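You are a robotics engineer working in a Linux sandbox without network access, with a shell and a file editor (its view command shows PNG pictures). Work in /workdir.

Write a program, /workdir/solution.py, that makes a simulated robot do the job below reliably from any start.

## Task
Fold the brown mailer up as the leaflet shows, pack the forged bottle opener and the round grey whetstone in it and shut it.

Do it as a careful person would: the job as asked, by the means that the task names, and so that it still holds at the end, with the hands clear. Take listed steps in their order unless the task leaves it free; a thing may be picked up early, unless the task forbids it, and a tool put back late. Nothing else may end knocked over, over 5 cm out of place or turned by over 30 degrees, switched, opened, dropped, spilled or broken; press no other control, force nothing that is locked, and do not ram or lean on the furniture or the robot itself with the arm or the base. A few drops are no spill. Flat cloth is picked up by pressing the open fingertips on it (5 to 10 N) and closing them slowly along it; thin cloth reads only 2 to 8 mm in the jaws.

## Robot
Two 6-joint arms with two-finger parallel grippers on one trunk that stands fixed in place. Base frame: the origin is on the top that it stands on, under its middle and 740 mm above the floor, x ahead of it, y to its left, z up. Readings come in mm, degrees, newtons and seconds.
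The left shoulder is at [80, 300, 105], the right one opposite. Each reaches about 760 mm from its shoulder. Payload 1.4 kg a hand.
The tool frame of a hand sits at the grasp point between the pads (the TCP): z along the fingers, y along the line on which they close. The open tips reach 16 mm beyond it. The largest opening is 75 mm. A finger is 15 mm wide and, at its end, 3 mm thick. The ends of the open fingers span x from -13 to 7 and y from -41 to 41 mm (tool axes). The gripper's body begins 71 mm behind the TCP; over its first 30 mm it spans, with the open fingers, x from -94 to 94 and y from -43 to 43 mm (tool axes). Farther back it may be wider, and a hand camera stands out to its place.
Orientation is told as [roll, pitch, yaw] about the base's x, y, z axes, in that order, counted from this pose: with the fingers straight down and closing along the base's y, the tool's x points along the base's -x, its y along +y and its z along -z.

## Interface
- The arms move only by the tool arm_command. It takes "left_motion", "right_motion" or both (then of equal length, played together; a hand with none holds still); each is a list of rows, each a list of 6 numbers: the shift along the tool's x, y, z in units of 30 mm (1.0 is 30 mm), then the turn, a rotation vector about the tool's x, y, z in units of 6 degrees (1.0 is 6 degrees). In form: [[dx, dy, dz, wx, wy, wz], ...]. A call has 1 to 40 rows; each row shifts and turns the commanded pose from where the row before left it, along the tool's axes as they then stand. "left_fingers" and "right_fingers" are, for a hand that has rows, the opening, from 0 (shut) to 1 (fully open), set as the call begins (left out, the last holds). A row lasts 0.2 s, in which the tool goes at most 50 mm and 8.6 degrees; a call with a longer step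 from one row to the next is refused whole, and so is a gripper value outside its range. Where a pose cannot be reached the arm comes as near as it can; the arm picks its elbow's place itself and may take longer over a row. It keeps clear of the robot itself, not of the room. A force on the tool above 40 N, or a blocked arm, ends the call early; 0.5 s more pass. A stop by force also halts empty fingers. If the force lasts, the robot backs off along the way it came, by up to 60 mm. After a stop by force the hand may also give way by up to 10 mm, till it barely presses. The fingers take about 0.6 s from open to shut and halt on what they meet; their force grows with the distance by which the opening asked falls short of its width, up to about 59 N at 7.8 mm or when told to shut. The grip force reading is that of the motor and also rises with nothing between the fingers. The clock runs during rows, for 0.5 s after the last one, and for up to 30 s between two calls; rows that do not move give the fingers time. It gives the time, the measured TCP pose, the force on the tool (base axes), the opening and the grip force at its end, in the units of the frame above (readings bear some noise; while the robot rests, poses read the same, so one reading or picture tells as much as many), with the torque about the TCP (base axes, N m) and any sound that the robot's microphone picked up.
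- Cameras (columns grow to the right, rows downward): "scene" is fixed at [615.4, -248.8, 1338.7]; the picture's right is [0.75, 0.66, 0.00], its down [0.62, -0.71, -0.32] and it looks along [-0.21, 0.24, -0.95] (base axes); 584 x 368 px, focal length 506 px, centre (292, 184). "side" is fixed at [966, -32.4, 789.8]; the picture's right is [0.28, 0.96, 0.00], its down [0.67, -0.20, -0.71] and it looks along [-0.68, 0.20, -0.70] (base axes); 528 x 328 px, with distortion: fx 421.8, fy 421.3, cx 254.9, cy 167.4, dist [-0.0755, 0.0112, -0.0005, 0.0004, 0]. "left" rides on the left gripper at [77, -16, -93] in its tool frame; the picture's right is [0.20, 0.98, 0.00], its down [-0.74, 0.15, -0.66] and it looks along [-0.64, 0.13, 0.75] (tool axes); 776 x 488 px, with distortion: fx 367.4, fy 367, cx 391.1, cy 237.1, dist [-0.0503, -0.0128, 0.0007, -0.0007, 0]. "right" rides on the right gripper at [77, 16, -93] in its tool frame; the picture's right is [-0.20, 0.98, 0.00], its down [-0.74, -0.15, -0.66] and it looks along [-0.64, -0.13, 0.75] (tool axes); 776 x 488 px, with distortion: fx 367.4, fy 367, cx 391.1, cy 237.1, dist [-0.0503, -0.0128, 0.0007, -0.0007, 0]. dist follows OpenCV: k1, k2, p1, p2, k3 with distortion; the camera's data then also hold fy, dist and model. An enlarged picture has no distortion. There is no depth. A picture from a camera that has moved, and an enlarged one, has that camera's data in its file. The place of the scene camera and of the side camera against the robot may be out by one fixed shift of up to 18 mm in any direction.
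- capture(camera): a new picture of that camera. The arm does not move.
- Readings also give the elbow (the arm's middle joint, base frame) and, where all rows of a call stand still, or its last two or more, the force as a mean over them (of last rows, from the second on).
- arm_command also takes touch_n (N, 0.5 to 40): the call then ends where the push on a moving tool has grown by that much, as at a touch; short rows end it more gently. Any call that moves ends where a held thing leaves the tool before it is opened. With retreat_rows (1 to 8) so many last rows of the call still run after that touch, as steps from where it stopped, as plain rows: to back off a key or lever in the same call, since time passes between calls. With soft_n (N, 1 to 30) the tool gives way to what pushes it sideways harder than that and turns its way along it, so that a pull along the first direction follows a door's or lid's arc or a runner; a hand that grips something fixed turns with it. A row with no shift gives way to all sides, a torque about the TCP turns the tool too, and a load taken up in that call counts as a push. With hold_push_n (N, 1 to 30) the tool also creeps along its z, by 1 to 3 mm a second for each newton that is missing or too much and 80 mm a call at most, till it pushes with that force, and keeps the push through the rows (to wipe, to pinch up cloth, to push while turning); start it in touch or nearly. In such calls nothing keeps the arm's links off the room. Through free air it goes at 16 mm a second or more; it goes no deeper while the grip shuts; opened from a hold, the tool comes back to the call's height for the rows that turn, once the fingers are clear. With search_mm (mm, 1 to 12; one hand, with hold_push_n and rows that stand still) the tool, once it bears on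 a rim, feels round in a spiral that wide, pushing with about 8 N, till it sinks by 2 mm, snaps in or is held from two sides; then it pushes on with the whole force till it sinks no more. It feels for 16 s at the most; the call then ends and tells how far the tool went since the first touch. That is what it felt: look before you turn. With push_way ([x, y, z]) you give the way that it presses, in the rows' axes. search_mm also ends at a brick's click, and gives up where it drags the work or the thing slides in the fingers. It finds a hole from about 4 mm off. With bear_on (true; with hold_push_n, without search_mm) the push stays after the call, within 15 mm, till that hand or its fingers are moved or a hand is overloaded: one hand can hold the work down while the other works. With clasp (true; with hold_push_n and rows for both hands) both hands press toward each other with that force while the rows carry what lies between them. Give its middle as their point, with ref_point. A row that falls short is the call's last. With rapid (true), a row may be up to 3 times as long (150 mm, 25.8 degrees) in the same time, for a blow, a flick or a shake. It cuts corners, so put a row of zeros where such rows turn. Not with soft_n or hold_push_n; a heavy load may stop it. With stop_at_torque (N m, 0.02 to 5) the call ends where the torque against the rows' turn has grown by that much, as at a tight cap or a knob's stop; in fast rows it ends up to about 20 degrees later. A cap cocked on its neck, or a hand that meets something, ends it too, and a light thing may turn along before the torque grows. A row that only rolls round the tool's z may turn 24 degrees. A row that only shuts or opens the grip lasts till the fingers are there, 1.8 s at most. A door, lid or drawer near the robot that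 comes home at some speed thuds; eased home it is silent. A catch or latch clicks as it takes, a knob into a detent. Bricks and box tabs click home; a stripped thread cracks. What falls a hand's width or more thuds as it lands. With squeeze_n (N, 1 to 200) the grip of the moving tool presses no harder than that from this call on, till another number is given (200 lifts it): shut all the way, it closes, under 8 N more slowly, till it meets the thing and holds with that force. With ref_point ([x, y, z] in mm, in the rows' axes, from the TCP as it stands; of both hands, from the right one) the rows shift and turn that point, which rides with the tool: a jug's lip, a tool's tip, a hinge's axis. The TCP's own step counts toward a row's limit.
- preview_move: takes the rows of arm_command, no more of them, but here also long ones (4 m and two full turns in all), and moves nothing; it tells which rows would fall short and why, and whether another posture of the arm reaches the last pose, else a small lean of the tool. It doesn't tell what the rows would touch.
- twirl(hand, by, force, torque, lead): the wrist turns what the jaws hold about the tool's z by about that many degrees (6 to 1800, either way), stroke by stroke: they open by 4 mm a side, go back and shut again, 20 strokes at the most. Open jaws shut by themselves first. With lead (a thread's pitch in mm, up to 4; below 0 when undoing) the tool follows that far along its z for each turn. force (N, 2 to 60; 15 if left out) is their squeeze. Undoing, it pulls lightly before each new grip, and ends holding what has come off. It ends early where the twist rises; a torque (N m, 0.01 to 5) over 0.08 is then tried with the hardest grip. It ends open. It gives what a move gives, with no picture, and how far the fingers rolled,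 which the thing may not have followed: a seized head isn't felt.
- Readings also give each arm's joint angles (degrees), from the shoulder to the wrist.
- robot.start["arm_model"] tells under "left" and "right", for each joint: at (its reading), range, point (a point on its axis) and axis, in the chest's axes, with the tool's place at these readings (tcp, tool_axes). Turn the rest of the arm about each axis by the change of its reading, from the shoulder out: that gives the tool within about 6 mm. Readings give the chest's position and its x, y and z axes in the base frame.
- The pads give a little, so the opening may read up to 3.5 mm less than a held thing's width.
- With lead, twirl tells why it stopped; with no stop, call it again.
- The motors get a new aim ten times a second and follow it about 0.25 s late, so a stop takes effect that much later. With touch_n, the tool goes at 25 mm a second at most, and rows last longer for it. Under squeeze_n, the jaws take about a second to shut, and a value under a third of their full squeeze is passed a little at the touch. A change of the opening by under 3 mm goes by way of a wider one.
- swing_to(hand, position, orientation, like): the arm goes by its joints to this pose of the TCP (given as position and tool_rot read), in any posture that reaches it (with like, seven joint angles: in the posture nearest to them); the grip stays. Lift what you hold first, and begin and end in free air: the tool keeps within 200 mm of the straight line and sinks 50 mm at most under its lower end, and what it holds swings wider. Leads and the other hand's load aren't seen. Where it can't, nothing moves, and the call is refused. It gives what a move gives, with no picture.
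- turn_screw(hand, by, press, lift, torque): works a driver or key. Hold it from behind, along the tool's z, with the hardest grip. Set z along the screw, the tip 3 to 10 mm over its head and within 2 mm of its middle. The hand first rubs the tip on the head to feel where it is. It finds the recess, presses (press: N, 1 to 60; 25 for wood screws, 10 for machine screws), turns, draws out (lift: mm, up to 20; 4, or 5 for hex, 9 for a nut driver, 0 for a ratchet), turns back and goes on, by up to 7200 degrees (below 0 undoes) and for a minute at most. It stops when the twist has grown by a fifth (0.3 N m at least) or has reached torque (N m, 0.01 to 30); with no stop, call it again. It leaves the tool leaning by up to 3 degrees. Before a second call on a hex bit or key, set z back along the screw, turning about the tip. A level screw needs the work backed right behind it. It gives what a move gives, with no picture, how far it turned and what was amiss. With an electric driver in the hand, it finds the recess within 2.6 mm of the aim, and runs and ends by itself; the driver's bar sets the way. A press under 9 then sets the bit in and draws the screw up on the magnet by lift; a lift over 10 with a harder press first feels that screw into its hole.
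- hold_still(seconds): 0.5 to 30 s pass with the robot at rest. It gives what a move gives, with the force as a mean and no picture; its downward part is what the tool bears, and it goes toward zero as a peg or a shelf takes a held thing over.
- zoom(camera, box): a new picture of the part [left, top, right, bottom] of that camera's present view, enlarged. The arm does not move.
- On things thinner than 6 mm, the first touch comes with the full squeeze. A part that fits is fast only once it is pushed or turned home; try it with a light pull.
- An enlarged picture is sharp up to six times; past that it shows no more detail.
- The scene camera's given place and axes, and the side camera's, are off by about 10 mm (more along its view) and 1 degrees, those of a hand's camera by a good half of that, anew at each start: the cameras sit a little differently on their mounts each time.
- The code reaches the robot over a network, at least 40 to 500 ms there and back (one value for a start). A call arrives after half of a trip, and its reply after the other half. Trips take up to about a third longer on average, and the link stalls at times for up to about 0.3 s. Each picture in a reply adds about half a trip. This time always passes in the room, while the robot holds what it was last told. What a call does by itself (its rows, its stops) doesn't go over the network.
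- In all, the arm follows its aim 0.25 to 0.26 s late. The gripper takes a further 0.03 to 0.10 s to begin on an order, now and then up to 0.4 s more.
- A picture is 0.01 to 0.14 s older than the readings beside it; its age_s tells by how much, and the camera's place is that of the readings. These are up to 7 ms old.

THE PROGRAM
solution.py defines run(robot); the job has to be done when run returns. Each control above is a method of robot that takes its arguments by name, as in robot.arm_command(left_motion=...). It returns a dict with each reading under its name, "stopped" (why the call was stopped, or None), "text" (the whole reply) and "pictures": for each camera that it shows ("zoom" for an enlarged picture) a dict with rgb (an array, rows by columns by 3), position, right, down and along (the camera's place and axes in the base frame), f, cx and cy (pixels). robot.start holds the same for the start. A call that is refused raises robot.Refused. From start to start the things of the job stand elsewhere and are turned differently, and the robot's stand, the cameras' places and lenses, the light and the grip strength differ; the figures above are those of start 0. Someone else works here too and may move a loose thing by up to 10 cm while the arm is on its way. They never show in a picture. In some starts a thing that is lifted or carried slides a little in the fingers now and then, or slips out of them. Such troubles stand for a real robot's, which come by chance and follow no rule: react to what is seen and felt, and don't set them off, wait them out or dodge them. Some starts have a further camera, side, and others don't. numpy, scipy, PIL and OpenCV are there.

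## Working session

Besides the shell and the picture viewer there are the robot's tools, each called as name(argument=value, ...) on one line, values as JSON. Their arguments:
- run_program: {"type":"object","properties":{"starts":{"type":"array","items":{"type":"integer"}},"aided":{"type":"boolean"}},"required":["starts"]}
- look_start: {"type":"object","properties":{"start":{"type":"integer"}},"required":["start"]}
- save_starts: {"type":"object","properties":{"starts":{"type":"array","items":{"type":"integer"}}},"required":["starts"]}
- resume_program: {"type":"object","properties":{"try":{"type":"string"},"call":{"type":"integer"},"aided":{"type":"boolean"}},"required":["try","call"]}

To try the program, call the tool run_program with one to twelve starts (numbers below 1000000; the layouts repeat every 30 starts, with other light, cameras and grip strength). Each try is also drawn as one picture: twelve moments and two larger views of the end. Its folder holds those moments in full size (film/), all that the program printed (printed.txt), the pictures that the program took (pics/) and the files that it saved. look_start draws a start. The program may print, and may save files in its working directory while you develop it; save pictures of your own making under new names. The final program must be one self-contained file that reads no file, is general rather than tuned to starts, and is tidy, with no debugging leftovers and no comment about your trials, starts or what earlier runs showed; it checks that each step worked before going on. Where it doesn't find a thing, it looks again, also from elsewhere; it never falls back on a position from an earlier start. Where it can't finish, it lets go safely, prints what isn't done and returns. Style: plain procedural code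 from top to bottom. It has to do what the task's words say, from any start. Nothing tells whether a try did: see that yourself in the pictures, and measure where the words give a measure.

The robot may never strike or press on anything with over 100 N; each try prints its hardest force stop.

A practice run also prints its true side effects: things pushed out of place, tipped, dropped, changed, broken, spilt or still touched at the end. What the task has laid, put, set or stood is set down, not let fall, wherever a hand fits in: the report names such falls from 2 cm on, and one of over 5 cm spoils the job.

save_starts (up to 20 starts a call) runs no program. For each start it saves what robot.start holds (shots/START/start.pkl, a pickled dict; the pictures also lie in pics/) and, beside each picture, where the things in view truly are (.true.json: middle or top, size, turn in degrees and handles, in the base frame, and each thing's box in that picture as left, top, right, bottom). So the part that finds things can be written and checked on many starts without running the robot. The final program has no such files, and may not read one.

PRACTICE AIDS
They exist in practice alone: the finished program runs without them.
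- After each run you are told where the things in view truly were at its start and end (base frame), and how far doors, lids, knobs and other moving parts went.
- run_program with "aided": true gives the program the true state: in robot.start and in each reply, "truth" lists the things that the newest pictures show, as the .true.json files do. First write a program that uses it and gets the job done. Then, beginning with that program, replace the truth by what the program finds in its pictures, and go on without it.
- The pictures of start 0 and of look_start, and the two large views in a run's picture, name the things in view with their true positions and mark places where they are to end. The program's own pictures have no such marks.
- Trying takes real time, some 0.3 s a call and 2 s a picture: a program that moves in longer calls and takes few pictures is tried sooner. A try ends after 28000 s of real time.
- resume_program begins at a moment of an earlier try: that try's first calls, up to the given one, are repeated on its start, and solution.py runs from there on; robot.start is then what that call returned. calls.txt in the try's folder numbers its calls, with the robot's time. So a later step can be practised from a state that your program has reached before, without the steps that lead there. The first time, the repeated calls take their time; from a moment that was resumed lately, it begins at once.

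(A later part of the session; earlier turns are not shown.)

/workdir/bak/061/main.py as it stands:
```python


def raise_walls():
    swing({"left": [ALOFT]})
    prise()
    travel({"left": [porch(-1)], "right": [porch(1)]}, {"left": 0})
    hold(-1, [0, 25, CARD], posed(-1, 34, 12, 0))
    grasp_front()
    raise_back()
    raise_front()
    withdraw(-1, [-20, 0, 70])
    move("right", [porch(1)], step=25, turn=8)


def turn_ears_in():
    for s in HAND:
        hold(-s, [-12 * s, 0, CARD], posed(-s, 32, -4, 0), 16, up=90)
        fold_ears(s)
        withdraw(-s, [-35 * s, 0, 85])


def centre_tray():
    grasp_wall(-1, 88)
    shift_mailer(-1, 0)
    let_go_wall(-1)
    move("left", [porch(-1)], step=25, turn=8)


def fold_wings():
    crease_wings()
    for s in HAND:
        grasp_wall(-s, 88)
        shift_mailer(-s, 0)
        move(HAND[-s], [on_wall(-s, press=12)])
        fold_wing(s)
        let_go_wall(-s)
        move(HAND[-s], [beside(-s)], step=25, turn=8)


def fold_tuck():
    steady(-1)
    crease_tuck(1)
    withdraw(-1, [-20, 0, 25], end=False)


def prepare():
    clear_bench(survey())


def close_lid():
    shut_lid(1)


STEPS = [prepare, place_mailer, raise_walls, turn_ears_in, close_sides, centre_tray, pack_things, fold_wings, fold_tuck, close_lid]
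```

```bash
cd /workdir; cat dev/pack.py
```

```text
def beside(s):
    """Where the hand on side s sees the whole open mailer."""
    return pose([185 * s, -15, 150], posed(s, 38, -8, 55))


def steady(s):
    """The hand on side s presses two fingertips on its side wall."""
    hold(s, [94 * s, -24, 65], posed(s, 54, 0, 0), 14, up=45, opening=32)


def crease_tuck(s):
    """Pinches the tuck and bends it forward, then sweeps it on toward the lid with a fingertip."""
    hand = HAND[s]

    def held(folds, away=0.0):
        place, panel = on_panel("tuck", folds, 45 * s, 233, -CARD / 2)
        axes = pointing(panel @ [-s, -1, 0], panel @ [s, -1, 0])
        return pose(place - away * axes[:, 2], axes)

    def behind(angle, off, back, lid, push):
        place, panel = on_panel("tuck", {"lid": lid, "tuck": angle}, 35 * s, 255, off)
        return pose(place, posed(s, 37, back, 17), push=push * panel[:, 2])

    steady(-s)
    move(hand, [pose([170 * s, -10, 170], posed(s, 45, -15, 20)), pose([125 * s, 5, 215], posed(s, 48, -15, 10))], 34, step=25, turn=8)
    doubt(2, 1)
    see(hand, {"back": 3, "lid": 3, "tuck": 3}); say("over", hand)
    move(hand, [held({}, 62), held({})], step=12); say("astride", hand); shot("astride", (500, -200, 300), (0, 0, 120))
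    grip(hand, 0, 25)
    state["folds"]["back"] = 91
    move(hand, [held({"lid": 6, "tuck": a}) for a in np.linspace(fold("tuck"), 80, 6)], turn=5, rest=12); say("bent", hand); shot("bent", (500, -200, 300), (0, 0, 120))
    move(hand, [held({"lid": 3, "tuck": a}) for a in (60, 42)])
    grip(hand, 24)
    move(hand, [held({"lid": 3, "tuck": 42}, 65)], step=15)
    state["folds"].update(tuck=42, lid=0, back=88)
    move(hand, [behind(40, 45, 0, 3, 0)], 0)
    look(hand, {"back": 3, "lid": 4, "tuck": 8}); say("above", hand); shot("above", (500, -200, 300), (0, 0, 120))
    state["folds"]["back"] = 91
    for row in ((40, 14, 0, 3, 0), (40, 3, 0, 3, 0.5), (55, 3, -2, 12, 1.5), (70, 3, -5, 17, 2.5), (85, 3, -11, 16, 3), (100, 3, -18, 12, 3.5), (115, 3, -22, 6, 3.5), (128, 3, -25, 0, 3.5)):
        move(hand, [behind(*row)], step=8); say("swept %d" % row[0], hand)
    call("hold_still", seconds=5); say("dwelt", hand); shot("dwelt", (500, -200, 300), (0, 0, 120))
    place, axes = hand_pose(hand)
    move(hand, [pose(place - 60 * axes[:, 2], axes), pose([125 * s, -10, 205], posed(s, 45, -10, 20))], step=12)
    state["folds"].update(tuck=68, back=90); say("off", hand)
    withdraw(-s, [-20 * s, 0, 25], beside(-s), end=False)
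    doubt(3, 1.5)
    confirm(HAND[-s], "tuck", 58, {"back": 3, "lid": 4}); say("tuck", hand)


def crease_wings():
    """Each hand pinches a wing of the lid. In turn, one holds the lid while the other bends its wing past square."""
    def held(s, angle, away=0.0, up=3.0):
        name = "wing" + TAG[s]
        place, panel = on_panel(name, {name: angle}, 120 * s, 173, -CARD / 2)
        axes = pointing(panel @ [-0.65 * s, -1, 0], panel @ X * s)
        return pose(place - away * axes[:, 2] + up * UP, axes)

    both({HAND[s]: [pose([190 * s, -5, 150], posed(s, 32, -8, 50))] for s in HAND}, step=25, turn=8, fingers=dict.fromkeys(SIDE, 40))
    doubt(3, 1.5)
    for s in HAND:
        see(HAND[s], {"back": 3, "lid": 4, "wing" + TAG[s]: 4})
    rest = {s: fold("wing" + TAG[s]) for s in HAND}
    both({HAND[s]: [held(s, rest[s], 55), held(s, rest[s], up=0)] for s in HAND}, step=14); say("astride", *SIDE); shot("astride", (500, -200, 300), (0, 0, 120))
    both(dict.fromkeys(SIDE, []), fingers=dict.fromkeys(SIDE, 0), rest=2, squeeze_n=30); say("gripped", *SIDE)
    both({HAND[s]: [held(s, rest[s])] for s in HAND})
    for s in HAND:
        move(HAND[s], [held(s, a) for a in np.linspace(rest[s], 104, 8)], turn=6, rest=15); say("bent", *SIDE); shot("bent", (500, -200, 300), (0, 0, 120))
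        move(HAND[s], [held(s, a) for a in (90, 70, 50, 40)])
    both({HAND[s]: [held(s, 50)] for s in HAND}, fingers=dict.fromkeys(SIDE, 26), rest=2, squeeze_n=200)
    both({HAND[s]: [held(s, 50, 50), pose([180 * s, -15, 150], posed(s, 38, -8, 55))] for s in HAND}, step=18)
    state["folds"].update({"wing+": 46, "wing-": 46})
    doubt(3, 1.5)
    for s in HAND:
        confirm(HAND[s], "wing" + TAG[s], 28, {"back": 3, "lid": 4})
    say("wings")


def fold_wing(s):
    """Sweeps a creased wing nearly flat onto the lid, so that it stays square to it."""
    hand, name = HAND[s], "wing" + TAG[s]
    stance = [(55, 2, 48, 125, 6), (52, -16, 38, 125, 5), (45, -38, 18, 125, -1), (42, -48, 10, 125, -4), (42, -55, 5, 125, -6)]

    def behind(angle, off=3.0, push=0.0, shift=(0, 0, 0)):
        *lean, at, lid = [np.interp(angle, (40, 80, 120, 145, 165), values) for values in zip(*stance)]
        place, panel = on_panel(name, {name: angle, "lid": lid}, s * at, 170, off)
        return pose(place + np.array(shift) * [s, 1, 1], posed(s, *lean), push=push * panel[:, 2])

    grasp_wall(-s, 88)
    move(HAND[-s], [on_wall(-s, press=12)])
    move(hand, [beside(s)], 0, step=25, turn=8)
    see(hand, {"back": 2, "lid": 4, name: 4}); say("beside", hand)
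    first = min(fold(name) - 10, 55)
    move(hand, [behind(first, 12, 0, (30, 0, 8)), behind(first, 12)], step=15); say("behind", hand)
    for a in (first, 65, 80, 100, 120, 135, 150, 162):
        move(hand, [behind(a, 3, 1 + a / 160)], step=10)
    call("hold_still", seconds=8); say("dwelt", hand)
    move(hand, [behind(a, 4) for a in (150, 125, 100)] + [behind(80, 10), behind(75, 14, 0, (30, -5, 0))], step=14)
    move(hand, [beside(s)], step=25, turn=8)
    state["folds"][name] = 90
    confirm(hand, name, 75, {"lid": 6}); say("wing", hand)
    let_go_wall(-s)
    move(HAND[-s], [beside(-s)], step=25, turn=8)


def astride(s, lid, tuck, force=0.0, up=0.0):
    """The hand on side s with one fingertip on the lid and one on the tuck, close to their crease."""
    folds = {"lid": lid, "tuck": tuck}
    rear, front = on_panel("lid", folds, 0, 201.3)[0], on_panel("tuck", folds, 0, 227.3)[0]
    lean = np.clip(np.degrees(np.arctan2(*(rear - front)[:0:-1])), -8, 20)
    axes, opening = spin(X, lean) @ posed(s, 28, 0, 0), np.linalg.norm(rear - front)
    return pose(front + up * UP, axes, TIP - Y * np.sign(axes[1, 1]) * opening / 2, -force * UP)


def shut_lid(s):
    """Presses the lid down by its crease, pinches the tuck in behind the front wall and pushes the lid home.
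    The other hand backs the tray meanwhile."""
    hand, helper = HAND[s], HAND[-s]

    def backing(force=0.0, off=0.0):
        return pose([5 * s, 59 + off, 42], posed(-s, 50, 8, 12), push=-force * Y)

    def behind(angle, lean, opening, force=2.2, up=0.0, pinch=0.0):
        axes, place = spin(X, lean) @ posed(s, 30, 0, 0), on_panel("lid", {"lid": angle}, 0, 181.3)[0]
        return pose(place + up * UP, axes, TIP + Y * np.sign(axes[1, 1]) * opening / 2, pinch * Y - force * UP)

    both({hand: [pose([90 * s, 10, 205], posed(s, 36, -5, 0))], helper: [beside(-s)]}, step=25, turn=8, fingers={hand: 22})
    doubt(3, 1.5)
    for watcher in (helper, hand):
        see(watcher, {"back": 3, "lid": 4, "tuck": 6})
    lid, tuck = fold("lid"), fold("tuck"); say("over", hand)
    move(hand, [astride(s, lid, tuck, 0, up) for up in (25, 6)], step=12); shot("astride", (500, -200, 300), (0, 0, 100))
    state["folds"]["back"] = 90
    for angle in np.linspace(lid, 50, 6):
        move(hand, [astride(s, angle, tuck + 8, 2.5)], step=6)
    way = [pose([-190 * s, 70, 110], posed(-s, 45, 0, 25)), pose([-90 * s, 85, 60], backing()[1]), backing(0, 14)]; say("half", hand)
    move(helper, way, 0, step=25, turn=8)
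    move(helper, [backing()], step=5); say("backed", helper)
    move(hand, [behind(50, -6, 72, up=8)], 72, rest=1)
    move(hand, [behind(50, -6, 72)], step=5); say("wide", hand); shot("wide", (500, -200, 300), (0, 0, 100))
    for t in (0.3, 0.5, 0.7, 0.85, 1):
        ways = {hand: [behind(50, 26 * t - 6, 72 - 42 * t, pinch=1.5 * t)], helper: [backing(1.5 * t)]}
        both(ways, fingers={hand: 72 - 42 * t}, rest=1, squeeze_n=15); say("pinch", hand)
    for angle in (58, 65, 72):
        move(hand, [behind(angle, 20, 30, pinch=1.5)], step=5); say("lid %d" % angle, hand)
    both({hand: [behind(72, 20, 70, 3)], helper: [backing(0, 3)]}, fingers={hand: 70}, rest=2, squeeze_n=200); say("opened", hand)
    move(helper, way[::-1] + [beside(-s)], step=25, turn=8)
    for angle, force in ((78, 3), (84, 3), (90, 3), (90, 6)):
        move(hand, [behind(angle, 20, 70, force)], step=5); say("lid %d %d" % (angle, force), hand)
    call("hold_still", seconds=10); shot("shut", (500, -200, 300), (0, 0, 100))
    withdraw(s, [10 * s, 0, 60], beside(s), end=False)
    state["folds"].update(lid=90, tuck=90)
    call("hold_still", seconds=10)
    doubt(3, 1.5)
    confirm(helper, "lid", 84, {}); say("free", hand)
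```

```bash
cd /workdir; cat dev/carry.py
```

```text
# For each thing: the jaws' opening round it, the widths at which they hold it, and half its length.
JAWS = {OPENER: (40, 11, 25), STONE: (75, 48, 59)}
EXTENT = {OPENER: 67, STONE: 28}


def foot(hand):
    return np.array([60.0, 300 * SIDE[hand]])


def bearing(way):
    return np.degrees(np.arctan2(way[1], way[0]))


def heading_to(degrees):
    return np.array([np.cos(np.radians(degrees)), np.sin(np.radians(degrees))])


def from_box(x, y):
    centre, frame = box_frame()
    return (centre + frame @ [x, y, 0])[:2]


def on_table(stance, up=0.0, push=0.0):
    """The waypoint of a stance: the fingertips' x, y, z in the base frame, the heading toward which the hand leans
    and has its camera, that lean, and its lean aside."""
    x, y, z, heading, tilt, side = stance
    toward = spin(UP, heading - state["belief"][2]) @ X
    return pose(to_box([x, y, z + up]), spin(toward, side) @ leaning(toward, tilt, toward), push=-push * UP)


def across(hand, start, end):
    """Waypoints from one stance to another that keep clear of the arm's own foot."""
    ends = np.array([start, end], float)
    ends[:, :2] -= foot(hand)
    ends[:, 3] = [wrapped(stance[3] - bearing(-stance[:2])) for stance in ends]
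    least, way = np.linalg.norm(ends[:, :2], axis=1).min(), []
    for t in np.linspace(0, 1, 7)[1:]:
        stance = ends[0] + t * (ends[1] - ends[0])
        stance[3] += bearing(-stance[:2])
        stance[:2] = foot(hand) + stance[:2] * max(1, min(least + 150 * min(t, 1 - t), 260) / np.linalg.norm(stance[:2]))
        way.append(on_table(stance))
    return way


def leaflet_room(places):
    """How far places are from the leaflet's stand."""
    x, y, yaw = state["leaflet"]
    local = (places - [x, y]) @ spin(UP, yaw)[:2, :2]
    return np.linalg.norm(np.maximum(np.abs(local - [0, 96]) - [210, 96], 0), axis=-1)


def body_room(hand, waypoint):
    """Roughly how far a hand keeps from the robot's post and feet and from the leaflet."""
    place, axes = forward(hand, solve(hand, waypoint)[0])
    corners = [[x, y, z] for x, half, z in ((0, 25, 16), (-50, 35, -35), (-94, 43, -80), (104, 25, -105), (-44, 35, -190)) for y in (-half, half)]
    points = place + corners @ axes.T
    post = np.linalg.norm(points[:, :2] - [10, 0], axis=1) - np.where(points[:, 2] < 70, 62, 30)
    feet = [np.linalg.norm(np.maximum(np.abs(points[:, :2] - foot(h)) - [0, 45] * (points[:, 2:] < 50), 0), axis=1) - 75 for h in SIDE]
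    return min(post.min(), np.min(feet), leaflet_room(points[:, :2]).min() - 15)


def way_is_clear(hand, waypoints):
    """Asks the robot whether the arm gets through these waypoints without meeting itself."""
    goals = [solve(hand, waypoint) for waypoint in waypoints]
    if min(room for _, _, room in goals) < 1:
        return False
    rows, (p, r), q = [], state["aim"][hand], state["goal"][hand]
    for goal, _, _ in goals:
        count = min(int(np.abs(goal - q).max() / 8) + 1, 40 // len(goals))
        for t in np.arange(1, count + 1) / count:
            p1, r1 = forward(hand, q + t * (goal - q))
            rows.append([float(v) for v in np.r_[r.T @ (p1 - p) / 30, turn_of(r.T @ r1) / 6]])
            p, r = p1, r1
        q = goal
    return "fall short" not in call("preview_move", **{hand + "_motion": rows})["text"]


def lookouts():
    """Pictures of the table from ever more places; the arms move only when one more is asked for."""
    yield from map(picture, state["shift"])
    swing({hand: [ALOFT] for hand in SIDE}, dict.fromkeys(SIDE, 75))
    for hand in SIDE:
        for turn, roll in ((0, 105), (35, 105), (35, -105), (0, -105)):
            swing({hand: [np.add(ALOFT, [turn, 0, 0, 12, 0, roll])]})
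            pictures = [picture(hand)] + [picture("scene")] * (turn > 0 and roll > 0)
            swing({hand: [ALOFT]})
            yield from pictures


def search(name, pictures=()):
    """Looks for a thing all over the table, but not where a closer look has shown that it isn't."""
    best = None, 0.5
    for pic in chain(pictures, lookouts()):
        pic = {**pic, "mask": pic["mask"].copy()}
        for place in state["not at"][name]:
            (u, v), depth = project(pic, [*place[:2], 8])
            if depth > 100:
                cv2.circle(pic["mask"], (int(u), int(v)), int(40 * pic["f"] / depth), 1, -1)
        best = max(best, find_thing(name, pic, np.array([300.0, 0]), 720, 4.0), key=lambda match: match[1])
        print("   search", name, best)
        if best[1] > 0.64:
            break
    if best[0] is None:
        raise Stuck("the %s is nowhere to be seen" % name)
    state["things"][name] = best[0]


def grasps(name, hands):
    """Ways to take a thing, the best first: hand, shift along the opener, turn against the thing, lean and lean aside."""
    x, y, yaw = state["things"][name]
    rated = []
    for hand in hands:
        home = bearing(foot(hand) - [x, y]) - yaw
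        if name == STONE:
            ways = [(0, home + turn, 0) for turn in (0, -25, 25, -50, 50, -80, 80)]
        else:
            ways = [(shift, turn, side) for shift in (8, -15, -35) for turn in (0, 180) for side in (0, -10, 10, -20, 20, -30, 30)]
        for shift, turn, side in ways:
            for tilt in (25, 17, 32, 8, 37, 42, 46, -4):
                grasp = hand, shift, turn, tilt, side
                stations = [on_table(stance_for(state["things"][name], grasp), up) for up in (0, 25)]
                room = min(solve(hand, waypoint)[2] for waypoint in stations)
                if room > 2:
                    cost = abs(tilt - 25) + 1.5 * abs(side) + abs(shift - 8) / 2 + abs(wrapped(turn - home)) / 20
                    rated.append((cost - 2 * min(room, 10) - 1.5 * min(body_room(hand, stations[0]), 30), grasp))
    return [grasp for _, grasp in sorted(rated)]


def stance_for(thing, grasp):
    """The stance of a grasp on a thing that lies at (x, y, yaw)."""
    _, shift, turn, tilt, side = grasp
    place = thing[:2] + heading_to(thing[2]) * shift - heading_to(thing[2] + turn) * 4
    return np.r_[place, max(2, tilt - 37), thing[2] + turn, tilt, side]


def overlook(hand, stance):
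    """A stance above another, from which the camera looks down on its place."""
    above = np.r_[stance[:2], 50, stance[3], min(stance[4], 17), stance[5]]
    for _ in range(30):
        if solve(hand, on_table(above))[2] > 4:
            return above
        above[:2] += 8 * unit(foot(hand) - above[:2])
    return stance + [0, 0, 23, 0, 0, 0]


def descent(stance, margin=0):
    """The way down to a stance, or one that is that much nearer to the robot's post."""
    stance = np.r_[stance[:2] + margin * unit([10, 0] - stance[:2]), stance[2:]]
    return [on_table(stance, 20), on_table(stance)]


def gate(hand, z=96):
    """The stance beside the folded tray through which a hand comes and goes."""
    s = -SIDE[hand]
    return np.r_[from_box(230 * s, 48), z, state["belief"][2] + 90 - 100 * s, 22, 0]


def aside(s):
    """Where the hand on side s leaves the tray to the other."""
    return pose([255 * s, 15, 125], posed(s, 22, -4, 20))


def take(name, hands, tray):
    """Looks at a thing from near by, grips it and lifts it a little. Gives the grasp and the stance, or None."""
    for hand in hands:
        if tray:
            travel({hand: [on_table(gate(hand))]})
        grip(hand, JAWS[name][0] + 8, rest=0)
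        for grasp in grasps(name, [hand])[:25]:
            stance = stance_for(state["things"][name], grasp)
            above = overlook(hand, stance)
            way = across(hand, gate(hand), above) if tray else [on_table(above)]
            if way_is_clear(hand, way + descent(stance, 6)):
                break
        else:
            continue
        print("   grasp", name, grasp)
        travel({hand: way}, {hand: JAWS[name][0]})
        expected = state["things"].pop(name)
        found, score = find_thing(name, picture(hand), expected[:2], 150, 2.0)
        print("   near", found, score, expected)
        if score < 0.45:
            state["not at"][name].append(expected)
        else:
            found[2] = found[2] if name == OPENER else expected[2]
            state["things"][name] = found
            stance = stance_for(found, grasp)
            if np.linalg.norm(found[:2] - expected[:2]) < 55 and abs(wrapped(found[2] - expected[2])) < 25 and way_is_clear(hand, descent(stance, 4)):
                move(hand, descent(stance), step=10)
                grip(hand, 0)
                if JAWS[name][1] < width(hand) < JAWS[name][2]:
                    state["carrying"] = name, hand
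                    late = (from_box(*hand_pose(hand)[0][:2]) - stance[:2]) @ heading_to(found[2]) * (name == OPENER)
                    move(hand, [on_table(stance, 25)], step=10); say("lifted %.0f" % late, hand)
                    return (hand, grasp[1] + late, *grasp[2:]), stance + [0, 0, 25, 0, 0, 0]
                grip(hand, JAWS[name][0])
                move(hand, [on_table(stance, 25), on_table(above)])
        travel({hand: way[-2::-1] + [on_table(gate(hand))]}) if tray else swing({hand: [ALOFT]})
        return None
    raise Stuck("the %s is out of reach" % name)


def set_down(name, hand, stance, up):
    """Lowers the thing in the hand till it rests, lets go and lifts the hand that far."""
    if width(hand) < JAWS[name][1]:
        raise Stuck("the %s slipped out of the fingers" % name)
    move(hand, [on_table(stance, 10), on_table(stance), on_table(stance, 0, 2)], step=9); say("down", hand)
    state["carrying"], state["things"][name][:2] = None, stance[:2]
    move(hand, [on_table(stance, 1)], width(hand) + 9, rest=2)
    move(hand, [on_table(stance, up)], step=15)


def ground_map(pictures):
    """Places on a grid, and how far each is from the table's edge and from whatever stands on the table."""
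    cell, centre = 10.0, np.array([300.0, 0])
    seen = ground = 0
    for pic in pictures:
        colour, valid = from_above(pic, centre, 800, cell, 0)
        light, warmth = ground_of(colour, valid)
        seen = seen + valid.astype(np.float32)
        ground = ground + (valid & (warmth > -0.05) & (warmth < 0.4) & (np.abs(light) < 0.4) & (colour[..., 1] > -0.05)).astype(np.float32)
    share = sum(weight * cv2.GaussianBlur(ground, (0, 0), blur) for weight, blur in ((1, 2), (0.05, 8)))
    share /= sum(weight * cv2.GaussianBlur(seen, (0, 0), blur) for weight, blur in ((1, 2), (0.05, 8))) + 0.002
    steps = np.arange(-800, 801, cell)
    grid = centre + np.stack(np.meshgrid(steps, steps), -1)
    free = share > 0.62
    for place in [[10, 0], *map(foot, SIDE), *state["things"].values(), state["belief"]]:
        free |= np.linalg.norm(grid - place[:2], axis=-1) < 65
    free |= leaflet_room(grid) < 40
    room = cv2.distanceTransform(free.astype(np.uint8), cv2.DIST_L2, 5) * cell
    labels = cv2.connectedComponents((room > 45).astype(np.uint8))[1]
    return grid, room * (labels == labels.flat[np.linalg.norm(grid - state["belief"][:2], axis=-1).argmin()])


def card_room(places):
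    """How far places are from where the flat mailer lies, slides and turns."""
    start, end = state["belief"][:3], spot_for(state["belief"][2])
    rim = EDGES[1][::6] @ spin(UP, start[2])[:2, :2].T
    room = np.linalg.norm(places - TURNING_SPOT, axis=-1) - 250
    for t in np.linspace(0, 1, 6):
        room = np.minimum(room, cKDTree(rim + start[:2] + t * (end - start)[:2]).query(places)[0])
    return room


def in_the_way(name):
    x, y, yaw = state["things"][name]
    return card_room(np.array([x, y]) + np.outer([-1, 0, 1], heading_to(yaw)) * (EXTENT[name] - 28)).min() < -5


def parking(name, hand, grid, room):
    """Places for a thing that is in the way, the best first, and the room that the best leaves. Where this hand
    has none, they are places at which the other hand can take the thing over."""
    def distance(place):
        return np.linalg.norm(grid - place[:2], axis=-1)

    other = state["things"][STONE if name == OPENER else OPENER]
    reach = distance(foot(hand))
    room = np.min([room - 70, distance(other) - 110, leaflet_room(grid) - 90, (reach - 200) / 2, 580 - reach, grid[..., 0] - 100], 0)
    clear = np.min([room, card_room(grid) - EXTENT[name], grid[..., 1] * SIDE[hand] - 80], 0)
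    if clear.max() > -15:
        merit = np.minimum(clear, 45) - distance(state["things"][name]) / 40
    else:
        merit = np.min([room, 520 - distance(foot(hand) * [1, -1]), grid[..., 0] - 160], 0).clip(None, 15) - distance(state["things"][name]) / 10
    return [grid.reshape(-1, 2)[i] for i in np.argsort(-merit, None)[:40:4]], clear.max()


def park(name):
    """Moves a thing out of the mailer's way."""
    places = {hand: parking(name, hand, *state["ground"]) for hand in SIDE}
    taken = take(name, sorted(SIDE, key=lambda hand: -min(places[hand][1], 15) + np.linalg.norm(foot(hand) - state["things"][name][:2]) / 100), False)
    if taken:
        grasp, start = taken
        hand = grasp[0]
        for place, turn in ((place, turn) for place in places[hand][0] for turn in (0, 40, -40, 80, -80)):
            thing = np.r_[place, bearing(foot(hand if places[hand][1] > -15 else HAND[SIDE[hand]]) - place) + turn - grasp[2]]
            end = stance_for(thing, grasp)
            way = across(hand, start, end + [0, 0, 30, 0, 0, 0])
            if min(body_room(hand, waypoint) for waypoint in way[2:]) > 10 and way_is_clear(hand, way + [on_table(end)]):
                print("   park", thing, places[hand][1])
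                state["things"][name] = thing
                move(hand, way, step=25)
                break
        else:
            end = start - [0, 0, 25, 0, 0, 0]
        set_down(name, hand, end, 35)
        swing({hand: [ALOFT]})


def survey():
    """Finds the flat mailer, the leaflet and the two things, and maps the table."""
    first = {camera: picture(camera) for camera in state["shift"]}
    rise()
    best = None, 0.15
    for pic in chain(first.values(), lookouts()):
        best = max(best, find_mailer(pic, np.array([300.0, 0]), 520, range(0, 360, 5)), key=lambda match: match[1])
        print("   blank", best)
        if best[1] > 0.55:
            break
    if best[0] is None:
        raise Stuck("the mailer is nowhere to be seen")
    state["belief"][:3] = best[0]
    for hand, point in sorted((best_spot([hand]) for hand in SIDE), key=lambda spot: -elbow_room(*spot)):
        if elbow_room(hand, point) > 0 or not state["calibrated"]:
            hover({hand: point})
            swing({hand: [ALOFT]})
    pictures = []
    for camera, shift in state["shift"].items():
        now = picture(camera)
        found, score = find_mailer(now, state["belief"][:2], 70, state["belief"][2] + np.arange(-4, 5, 2))
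        error = np.r_[state["belief"][:2] - found[:2], 0] if score > 0.3 else np.zeros(3)
        shift += error
        pictures += [{**pic, "position": now["position"] + error} for pic in (now, first[camera])]
    found, score = max(map(find_leaflet, pictures), key=lambda match: match[1])
    state["leaflet"] = found if score > 0.5 else np.array([9e3, 0, 0])
    print("   leaflet", found, score, state["shift"])
    for name in JAWS:
        search(name, pictures)
    state["ground"] = ground_map(pictures)


def clear_away(name):
    """Sets a thing aside if it lies where the mailer is to be slid and folded."""
    for _ in range(6):
        if name not in state["things"]:
            search(name)
        if not in_the_way(name):
            return
        park(name)
    raise Stuck("the %s is still in the way" % name)


def tray_room(hand, stance, opening):
    """How far a hand keeps from the open tray's walls and lid."""
    place, axes = on_table(stance)[:2]
    fingers = [np.linspace(part[:-1], part[1:], 4) for part in (finger_points(opening, side) for side in (-1, 1))]
    body = [[x, y, -71] for x in (-94, -40, 10) for y in (-43, 43)] + [[x, y - 16 * SIDE[hand], -86] for x in (70, 81, 92, 104) for y in (-17, 0, 17)]
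    x, y, z = (place + (np.r_[np.reshape(fingers, (-1, 3)), body] - TIP) @ axes.T).T
    walls = np.maximum(np.abs(np.maximum(np.abs(x) - 95, np.abs(y) - 55)) - 5, z - 62)
    q = solve(hand, on_table(stance))[0]
    link = box_frame()[1].T @ about(2, -SIDE[hand] * np.radians(q[0])) @ about(1, np.radians(q[1:4].sum()))
    motor = place - axes @ (TOOL + TIP) - 95 * link[:, 0]
    return min(walls.min(), np.min(50 + 0.06 * z - y), 20 + 0.06 * motor[2] - motor[1])


def stances_in_tray(name, grasp):
    """Ways to lay a thing in the tray, the best first. The opener lies askew along the front wall, the stone behind its tail."""
    hand, shift, turn, tilt, side = grasp
    if name == OPENER:
        state["ring side"] = ring = -SIDE[hand] * (-1 if turn else 1)
        spots = [(ring * x, y, 90 - ring * (90 - skew)) for x, y, skew in ((14, -17, 16), (13, -13, 17), (12, -9, 19), (10, -8, 14))]
    else:
        spots = [(-state["ring side"] * x, y, -90 - turn) for x, y in ((42, 11), (37, 9), (31, 6))]
    rated = []
    for rank, (x, y, yaw) in enumerate(spots):
        for lean, aside in product((5, 10, 15, 20, 25, 30), (-16, -8, 0, 8, 16)):
            stance = stance_for(np.r_[from_box(x, y), state["belief"][2] + yaw], (hand, shift, turn, lean, aside))
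            stance[2] = CARD + max(2, tilt - 37) + np.radians(abs(lean - tilt)) * (EXTENT[name] - 10) * 0.7
            if min(solve(hand, on_table(stance, up))[2] for up in (0, 96 - stance[2])) > 2:
                room = tray_room(hand, stance, width(hand) + 9)
                rated.append((4 * rank + abs(lean - tilt) + abs(aside - side) - 4 * min(room, 5), room, *stance))
    print("   tray", np.array(sorted(rated)[:2]))
    return [np.array(row[2:]) for row in sorted(rated)]


def carry_in(name, grasp, start):
    """Carries a thing low over the table, lifts it over the side wall and lays it in the tray."""
    hand, s = grasp[0], -SIDE[grasp[0]]
    low = np.r_[gate(hand, start[2] + 5)[:4], min(grasp[3], 30), 0]
    move(hand, across(hand, start, low) + [on_table(gate(hand))], step=25); say("gate", hand)
    doubt(3, 1.5)
    look(hand, {"back": 3, "front": 3})
    for end in stances_in_tray(name, grasp)[:12]:
        height = 96 + 1.5 * max(abs(lean - grasp[3]) for lean in (end[4], gate(hand)[4])) * EXTENT[name] / 67
        over = np.r_[end[:2] - 14 * box_frame()[1][:2, 1] * (name == STONE), height, end[3:]]
        side = np.r_[from_box(130 * s, -18), height, over[3] + wrapped(gate(hand)[3] - over[3]) / 4, over[4:]]
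        way = [on_table(stance) for stance in (gate(hand, height), side, over)]
        if way_is_clear(hand, way + [on_table(end)]):
            break
    else:
        raise Stuck("the %s cannot be brought into the tray" % name)
    move(hand, way, step=18); say("over", hand); shot("over")
    end[:2] += np.clip(over[:2] - from_box(*hand_pose(hand)[0][:2]), -10, 10) * 0.7
    move(hand, [on_table(end, 45)], step=15); say("in", hand)
    set_down(name, hand, end, 45); shot("down")
    move(hand, way[::-1], step=25)
    travel({hand: [aside(s)]})
    before = state["belief"][:2].copy()
    doubt(3, 1.5)
    see(hand, {"back": 3, "lid": 3})
    if np.linalg.norm(state["belief"][:2] - before) > 20:
        raise Stuck("the tray was pushed aside")


def pack(name):
    travel({HAND[s]: [aside(s)] for s in HAND})
    for _ in range(6):
        if name not in state["things"]:
            search(name)
        place = state["things"][name][:2]
        if np.all(np.abs(to_box([*place, 0])[:2]) < [80, 45]):
            return
        taken = take(name, sorted(SIDE, key=lambda hand: np.linalg.norm(foot(hand) - place)), True)
        if taken:
            carry_in(name, *taken)
    raise Stuck("the %s could not be picked up" % name)
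```

```bash
cd /workdir; cat dev/fold.py dev/main.py
```

```text
def porch(s, camera=45):
    """Where the hand on side s waits and looks, clear of the flaps."""
    return pose([190 * s, -5, 95], posed(s, 18, -8, camera))


def withdraw(s, shift, *way, end=True):
    """Takes a hand off the card by a shift, then along that way to its porch."""
    hand = HAND[s]
    place, axes = hand_pose(hand)
    ease = [pose(place, axes, push=-3 * UP), pose(place + 3 * UP, axes)] if state["extra"][hand].any() else []
    move(hand, ease + [pose(place + shift, axes), *way] + [porch(s)] * end, step=25, turn=8)


def hold(s, place, axes, force=16, way=(), up=70, loose=None, opening=0, slant=(0, 0, 0)):
    """Presses the mailer on the table with a hand's fingertips."""
    place = np.array(place, float)
    move(HAND[s], [*way, pose(place + up * UP, axes), pose(place + 22 * UP, axes)], opening, step=25, turn=8)
    doubt(3, 1.5)
    look(HAND[s], loose)
    move(HAND[s], [pose(place + 5 * UP, axes), pose(place - UP, axes)] + [pose(place - UP, axes, push=k * force * (slant - UP)) for k in (0.4, 0.7, 1)], step=8)


def behind_front(angle, out, push=0.0, away=0.0, up=0.0, opening=40, x=25):
    """The right hand's nearer finger on the front wall: at its edge while it is low, then on its outer face."""
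    axes = spin(X, 15) @ posed(1, out, 0, 0)
    depth = np.clip(58.6 * np.sin(np.radians(angle)) - 4, 4, 15) if angle < 75 else 0
    inset = np.interp(angle, (75, 95, 120, 140), (14, 11, 11, 14), left=0)
    place = on_panel("front", {"front": angle}, x, inset - 111.1)[0]
    point = [0, -np.sign(axes[1, 1]) * opening / 2, 16 - depth]
    return pose(place - away * Y + up * UP, axes, point, push * spin(-X, angle - 90 if angle > 90 else -(90 - angle) / 3) @ Y)


def grasp_front():
    """Draws the front wall upright and takes it between the right hand's fingers."""
    angle = fold("front")
    move("right", [behind_front(angle, 30, away=12, up=60), behind_front(angle, 30, away=12, up=14)], 40)
    doubt(2, 1)
    see("right", {"front": 5})
    angle = fold("front")
    move("right", [behind_front(angle, 30, away=9), behind_front(angle, 30, 1)], step=6); say("met", "right")
    for angles in (np.arange(angle, 50, 8), (54, 64, 74, 88)):
        move("right", [behind_front(a, 24 + a / 4, 2.5) for a in angles], step=6); say("drawn", "right")
    move("right", [behind_front(88, 46, opening=12)], 12)
    move("right", [cranked(0, -10)], step=10)
    grip("right", 0); say("gripped", "right")
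    if width("right") < 1:
        raise Stuck("the front wall is not between the fingers")
    state["folds"]["front"] = 80


def cranked(back, roll, press=0.0, drive=0.0, away=0.0):
    """The right hand on the front wall, with the base swung up about the back crease; it rolls as far as it can."""
    axes = posed(1, 48, 0, 0)
    for short, less in product(range(0, 20, 2), range(25)):
        base, turn = spin(-X, back - short), spin(-X, roll - less)
        place = [25, 52.5, CARD / 2] + base @ Y * -105 + turn @ (32 * UP - away * axes[:, 2])
        waypoint = pose(place, turn @ axes, push=base @ (press * Y + drive * UP))
        if solve("right", waypoint)[2] > 1.5:
            break
    return waypoint


def raise_front():
    """Folds the front wall well past upright with a fingertip, so that it stays standing."""
    def behind(angle, push=0.0, away=0.0, up=0.0):
        return behind_front(angle, 34, push, away, up, x=16)

    angle = fold("front")
    move("right", [behind(angle, away=12, up=40), behind(angle, away=8)], 40)
    move("right", [behind(a, 2 if a < 70 else 2.8) for a in np.arange(angle, 130, 10)] + [behind(142, 4)], step=10); say("over", "right"); shot("front", (500, -100, 200))
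    call("hold_still", seconds=12)
    move("right", [behind(a) for a in (125, 100, 70)] + [behind(70, away=6, up=40)], step=15)
    state["folds"]["front"] = 78
    confirm("right", "front", 58, {}); say("front", "right")


def hold_floor(**options):
    """The left hand presses two fingertips on the floor, slanting toward the front wall."""
    hold(-1, [-54, 22, CARD], posed(-1, 34, 0, 0), 20, up=90, opening=30, slant=-0.16 * Y, **options)


def raise_back():
    """Creases the back wall: with it flat on the table, the base is swung right over it by the front wall."""
    withdraw(-1, [-20, 20, 30], end=False)
    state["belief"][:3] = BENCH - [40, 0, 0]
    move("right", [cranked(0, 4, 0, -1)], step=10); say("nearer", "right")
    state["folds"]["front"] = 94
    doubt(4, 2)
    hold(-1, [-50, 82, CARD], posed(-1, 33, 28, 8), 16, up=30)
    move("right", [cranked(back, 4 + back / 5, back / 18, 0.5 + back / 40) for back in range(8, 109, 10)], step=14); say("cranked", "right", "left"); shot("cranked", (500, -100, 200))
    withdraw(-1, [-25, 22, 15], pose([-215, 140, 80], posed(-1, 30, 15, 8)), pose([-260, 110, 130], posed(-1, 25, 0, 8)), end=False); say("left", "right")
    for back, roll in ((120, 32), (132, 39), (143, 45)):
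        move("right", [cranked(back, roll, 5, back / 32)], step=12); say("over", "right")
    move("right", [cranked(150, 45, 5, 7)], step=12); say("over", "right")
    call("hold_still", seconds=25)
    move("right", [cranked(back, 4 + back / 4.5) for back in (126, 110, 90, 70, 50, 30, 15, 0)], step=16); say("flat", "right"); shot("flat", (500, -100, 200))
    state["folds"]["back"] = 72


def raise_walls():
    travel({HAND[s]: [porch(s)] for s in HAND}, {"left": 0})
    if fold("back") < 55:
        hold(-1, [0, 25, CARD], posed(-1, 34, 12, 0))
        grasp_front()
        raise_back()
    else:
        hold_floor()
        grasp_front()
        withdraw(-1, [-20, 0, 70])
    state["belief"][:3] = BENCH
    move("right", [cranked(0, -10, 0, -1)], step=10)
    state["folds"]["front"] = 80
    doubt(6, 2)
    hold_floor(way=[porch(-1)], loose={"back": 8, "lid": 4})
    grip("right", 30)
    move("right", [cranked(0, -12, away=65)]); say("free")
    state["folds"]["front"] = 45
    confirm("right", "back", 55, {"front": 10}); say("free"); shot("free", (500, -100, 200))
    raise_front()
    withdraw(-1, [-20, 0, 70])
    move("right", [porch(1)], step=25, turn=8)


def fold_ear(s, wall):
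    """Sweeps an ear far round with a fingertip, so that it stays turned in."""
    hand, name, sy = HAND[s], wall + " ear" + TAG[s], 1 if wall == "back" else -1
    stance = {"front": [(42, -13, 110), (44, -13, 110), (46, -13, 110), (48, -13, 112), (48, -13, 115)],
              "back": [(60, 0, 80), (58, -10, 95), (54, -18, 112), (50, -25, 125), (45, -28, 133)]}[wall]

    def behind(angle, off=3.0, push=0.0, shift=(0, 0, 0)):
        place, panel = on_panel(name, {name: angle}, s * 129, sy * 74.5, off)
        axes = posed(s, *[np.interp(angle, (0, 35, 70, 105, 140), values) for values in zip(*stance)])
        return pose(place + np.array(shift) * [s, 1, 1], axes, push=push * panel[:, 2])

    move(hand, [pose([195 * s, sy * 45, 70], behind(0)[1]), behind(0, 18, 0, (42, 0, 26))], 0, step=25, turn=8)
    doubt(2, 1)
    see(hand, {wall: 4, name: 4})
    move(hand, [behind(0, 16)] + [behind(a, 3, 1.2) for a in range(0, 131, 15)] + [behind(142, 3, 1.6)], step=12, rest=15); say("swept", hand); shot(name, (400 * s, -200, 300))
    move(hand, [behind(a, 4) for a in (125, 100, 75)] + [behind(60, 10), behind(60, 14, 0, (30, 0, 25))], step=14)
    state["folds"][name] = 78
    confirm(hand, name, 62, {wall: 6}); say("ear", hand)


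def fold_ears(s):
    hold(-s, [-12 * s, 0, CARD], posed(-s, 32, -4, 0), up=90)
    for wall in ("front", "back"):
        if fold(wall + " ear" + TAG[s]) < 62:
            fold_ear(s, wall)
    move(HAND[s], [porch(s)], step=25, turn=8)
    withdraw(-s, [-35 * s, 0, 85])


def on_wall(s, tip=0.0, press=0.0, away=0.0):
    """The hand on side s with the front wall between its fingers, and the mailer tipped toward that side."""
    axes = spin(X, 90 - fold("front")) @ posed(s, 33, 0, 0)
    place = on_panel("front", {}, 38 * s, -84.5, -CARD / 2)[0] - away * axes[:, 2]
    edge, turn = X * 99 * s, spin(s * Y, tip)
    return pose(edge + turn @ (place - edge), turn @ axes, push=-press * UP)


def grasp_wall(s, least, aside=0):
    """The hand on side s takes the front wall, holds it at least that steep, and slides the mailer
    to its stand, or that far along its length from there."""
    hand = HAND[s]
    move(hand, [pose([110 * s, -60, 120], posed(s, 30, -8, 10)), on_wall(s, away=58)], 36, step=25, turn=8)
    doubt(3, 1.5)
    see(hand, {"front": 8})
    move(hand, [on_wall(s)], step=10)
    grip(hand, 0); say("holding", hand)
    if not 1 < width(hand) < 8:
        raise Stuck("the front wall is not between the fingers")
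    state["folds"]["front"] = max(fold("front"), least)
    state["belief"][:3] = STAND - [0, aside, 0]
    move(hand, [on_wall(s, press=1)], step=10, turn=3)
    follow(hand, on_wall(s)[0][0])
    doubt(4, 2)


def let_go_wall(s, *angles):
    """Takes the strain off the front wall, lets it back to these angles and opens the fingers."""
    for angle in (fold("front"), *angles):
        state["folds"]["front"] = angle
        move(HAND[s], [on_wall(s)], rest=1)
    grip(HAND[s], 20)
    move(HAND[s], [on_wall(s, away=60)], step=15)


def follow(hand, x):
    """The mailer has gone along its length with this hand, which is at x on it."""
    state["belief"][:2] += (hand_pose(hand)[0][0] - x) * box_frame()[1][:2, 0]


def press_ears(s):
    """Presses both ears on side s down with the two fingertips, which holds the front and back walls upright."""
    hand, ears = HAND[s], {"front ear" + TAG[s]: -1, "back ear" + TAG[s]: 1}

    def astride(walls, up=0.0, force=0.0):
        front, back = (on_panel(name, walls, 132.2 * s, 99.4 * sy, -CARD / 2)[0] for name, sy in ears.items())
        across = unit(back - front)
        axes = pointing(np.cross(across, np.cross(posed(s, 25, 0, 0)[:, 2], across)), s * np.cross(across, UP))
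        return pose((front + back) / 2 + up * UP, axes, push=-force * UP), np.linalg.norm(back - front) - 3

    loose = {"front": 4, "back": 3, **dict.fromkeys(ears, 8)}
    for up in (50, 14):
        waypoint, opening = astride({}, up)
        move(hand, [waypoint], opening)
        doubt(2, 1)
        look(hand, loose)
    waypoint, opening = astride({})
    move(hand, [astride({}, 5)[0], waypoint, astride({}, 0, 5)[0]], opening, step=5); say("landed", hand)
    for t in (0.5, 1):
        waypoint, opening = astride({name: fold(name) + t * (goal - fold(name)) for name, goal in zip(loose, (93, 93, 90, 90))}, 0, 7)
        move(hand, [waypoint], opening, step=3, squeeze_n=8); say("pressed", hand)
    state["folds"].update(front=90, back=90)


def over_side(s, at, outer, curl, out, front, opening, push=0.0, off=2.0):
    """The hand on side s with its inner fingertip on the side flap, that far from the mailer's middle."""
    tag, top = TAG[s], min(curl * 0.5, 60)
    folds = {"outer" + tag: outer, "top" + tag: top, "inner" + tag: curl - top}
    place, panel = on_panel(("outer" if at < 160 else "inner") + tag, folds, at * s, -5, off)
    axes = posed(s, out, -front, 90)
    return pose(place, axes, TIP + Y * np.sign(-s * axes[0, 1]) * opening / 2, push * panel[:, 2])


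def raise_side(s):
    """One hand tips the mailer, so that the other gets a finger under the side flap and sweeps it up and over."""
    hand, holder = HAND[s], HAND[-s]
    grasp_wall(-s, 77 if s == 1 else 83, -s * 30)
    start = over_side(s, 153, 33, 0, 50, 0, 24)
    move(hand, [pose([250 * s, 5, 80], posed(s, 42, 0, 90))], 24, step=25, turn=8)
    look(hand, {"back": 5}); say("shifted", hand, holder)
    before = hand_pose(holder)[0][0]
    move(holder, [on_wall(-s, tip=23)], turn=4); say("tipped", holder)
    move(hand, [pose([215 * s, -5, 45], *start[1:3]), start], step=15); shot("under", (0, -500, 200))
    move(holder, [on_wall(-s), on_wall(-s, press=16)], turn=4); say("lowered", hand, holder); shot("lowered", (0, -500, 200))
    follow(holder, before)
    rows = ((153, 48, 0, 48, 2), (153, 62, 0, 45, 5), (153, 76, 0, 42, 8))
    move(hand, [over_side(s, *row, 24, 1.5) for row in rows], step=8); say("raised", hand); shot("raised", (0, -500, 200))
    state["folds"]["front"] = 92
    move(holder, [on_wall(-s, press=16)])
    rows = ((170, 80, 6, 38, 11), (184, 88, 22, 34, 14), (194, 92, 46, 32, 16), (194, 94, 70, 28, 21), (194, 94, 96, 26, 26))
    move(hand, [over_side(s, *row, 60, 1.2) for row in rows], 60, step=9); say("over", hand, holder)
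    if s * (hand_pose(hand)[0] - hand_goal(hand))[0] > 14:
        raise Stuck("the finger did not get under the side flap")
    move(hand, [over_side(s, 194, 92, 102, 24, 27, 48, 1.5)], 48, step=8); say("caught", hand, holder)
    let_go_wall(-s, 83)
    state["folds"].update({name + TAG[s]: angle for name, angle in (("outer", 88), ("top", 70), ("inner", 32), ("front ear", 90), ("back ear", 90))})
    shot("caught", (200, -500, 200)); mark("over" + TAG[s])


def roll_side(s):
    """Pinches the inner side wall down over the ears. Rolling the shut fingers outward lifts its tabs
    over the floor; rolling them inward drives the tabs into their slots."""
    hand, tag = HAND[s], TAG[s]

    def rolled(out, force=0.0, up=0.0):
        return pose(place + up * UP, posed(s, out, -27, 90), push=-force * UP)

    state["clicks"] = 0
    for curl, out, opening in ((116, 19, 41), (132, 8, 35), (146, -4, 30), (152, -13, 27)):
        move(hand, [over_side(s, 192, 90, curl, out, 27, opening, off=0)], opening, step=8, rest=1, squeeze_n=30); say("pinch", hand); fine(tag)
        follow(hand, hand_goal(hand)[0])
    place = hand_pose(hand)[0] + 3 * s * X + 2 * UP
    move(hand, [rolled(-13)], 0, rest=2); say("shut", hand); fine(tag)
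    for rolls in ((-7, -2, 3, 8, 13), (-7, 0, 6, 12), (-7, 0, 6, 12, 17)):
        for out in rolls:
            move(hand, [rolled(out)], turn=1); say("roll", hand); fine(tag)
            if width(hand) < 9.7:
                break
        if width(hand) < 7.5:
            raise Stuck("the side wall is not between the fingers")
        place = hand_pose(hand)[0]
        for out in (-9, -13, -17, -21):
            move(hand, [rolled(out, 8)], turn=1); say("back", hand); fine(tag)
            if state["clicks"] > 1:
                break
        if state["clicks"]:
            break
    move(hand, [rolled(-8)], 26, rest=1, squeeze_n=200); say("opened", hand); fine(tag)
    if not state["clicks"]:
        raise Stuck("the side wall's tabs did not click")
    state["locked"].add(s)
    state["folds"].update({name + tag: 90 for name in ("outer", "top", "inner", "front ear", "back ear")}, front=84, back=85)
    mark("rolled" + tag)
    follow(hand, 95.5 * s + hand_pose(hand)[0][0] - place[0])


def square_side(s):
    """Presses the top of a locked side wall level."""
    hand, axes = HAND[s], posed(s, 0, -27, 90)
    move(hand, [pose([94 * s, -5, 76], axes)], step=10)
    for x in (94 * s, 91.5 * s):
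        move(hand, [pose([x, -5, 71], axes)], 0, rest=2)
        move(hand, [pose([x, -5, 62], axes, push=-force * UP) for force in (0, 6, 11, 15)], step=4); say("home", hand); fine(TAG[s])
        lift(hand, by=8)


def close_side(s):
    """Folds a side flap up, over the ears and down, till its two tabs click into the floor."""
    if s in state["locked"]:
        return
    raise_side(s)
    kept = state["belief"][:3].copy()
    if s == 1:
        press_ears(-s)
    else:
        hold(-s, [-95 * s, -18, 62], posed(-s, 43, -16, 90), 12, up=50)
    state["belief"][:3] = kept
    mark("pressed" + TAG[s])
    roll_side(s)
    square_side(s)
    withdraw(s, [15 * s, -10, 40])
    withdraw(-s, [-10 * s, 0, 40])
    doubt(5, 2)
    see(HAND[s], {"front": 6, "back": 6}); say("side"); shot("side", (0, -500, 300)); fine(TAG[s])


def centre_tray():
    grasp_wall(-1, 88)
    let_go_wall(-1)
    move("left", [porch(-1)], step=25, turn=8)


def let_go():
    """Sets down what is carried, opens the fingers, draws the hands back along them and raises the arms."""
    if state["carrying"]:
        (name, hand), state["carrying"] = state["carrying"], None
        place, axes = hand_pose(hand)
        state["things"][name][:2] = from_box(*place[:2])
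        if width(hand) > JAWS[name][1]:
            with suppress(Stuck):
                move(hand, [pose([*place[:2], 0], axes)], step=5, touch_n=10)
    for s, hand in HAND.items():
        place, axes = hand_pose(hand)
        with suppress(Stuck):
            move(hand, [pose(place, axes)])
        with suppress(Stuck):
            grip(hand, width(hand) + 14)
            if place[2] < 230:
                move(hand, [pose(place - 60 * axes[:, 2] + up * UP, axes) for up in (0, 25)], step=15)
        with suppress(Stuck):
            if fold("back") > 30 and np.linalg.norm(place[:2]) < 230:
                move(hand, [aside(s)], step=25, turn=8)
    swing({hand: [ALOFT] for hand in SIDE}, dict.fromkeys(SIDE, 40))


def find_again(unsure):
    """Finds the mailer anew from above, and with the hands' cameras how these panels stand."""
    for camera in state["shift"]:
        found, score = find_mailer(picture(camera), state["belief"][:2], 180, state["belief"][2] + np.arange(-42, 43, 3))
        print("   again", camera, found, score)
        if score > 0.25:
            state["belief"][:3] = found
            break
    doubt(10, 4)
    if state["folds"]:
        travel({HAND[s]: [aside(s), beside(s)] for s in HAND})
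        loose = {"front": 6, "back": 6, **dict.fromkeys(unsure, UNSURE)}
        if not any([look(hand, loose, WIDE) for hand in SIDE]):
            raise Stuck("the mailer does not look as it should")


def attempt(step, arguments, unsure):
    """Does a step. Where it goes wrong, frees the hands, takes a new look and tries again."""
    for again in range(4):
        try:
            if again:
                find_again(unsure)
            step(*arguments)
            return True
        except Stuck as trouble:
            print("Trouble: %s." % trouble); say("RETRY")
            with suppress(Stuck):
                let_go()
    return False


# What is done, by which function with which arguments, and the panels that it folds.
STEPS = [
    ("find the things", survey, [], []),
    ("set the bottle opener aside", clear_away, [OPENER], []),
    ("set the whetstone aside", clear_away, [STONE], []),
    ("slide the mailer into place", place_mailer, [], []),
    ("lift the front wall", prise, [], ["front"]),
    ("raise the front and back walls", raise_walls, [], ["back", "front"]),
    ("turn the right ears in", fold_ears, [1], ["front ear+", "back ear+"]),
    ("turn the left ears in", fold_ears, [-1], ["front ear-", "back ear-"]),
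    ("lock the right side wall", close_side, [1], ["outer+", "top+", "inner+"]),
    ("lock the left side wall", close_side, [-1], ["outer-", "top-", "inner-"]),
    ("set the tray straight", centre_tray, [], []),
    ("pack the bottle opener", pack, [OPENER], []),
    ("pack the whetstone", pack, [STONE], []),
    ("crease the lid's wings", crease_wings, [], ["wing+", "wing-"]),
    ("fold the right wing in", fold_wing, [1], ["wing+"]),
    ("fold the left wing in", fold_wing, [-1], ["wing-"]),
    ("fold the tuck", crease_tuck, [1], ["tuck"]),
    ("shut the lid", shut_lid, [1], ["lid", "tuck"]),
]


def run(robot):
    begin(robot)
    for i, (_, *step) in enumerate(STEPS):
        if not attempt(*step):
            print("Not done: %s." % "; ".join(text for text, *_ in STEPS[i:]))
            return
    with suppress(Stuck):
        travel({HAND[s]: [aside(s)] for s in HAND})
    print("The mailer is folded, packed and shut.")
```

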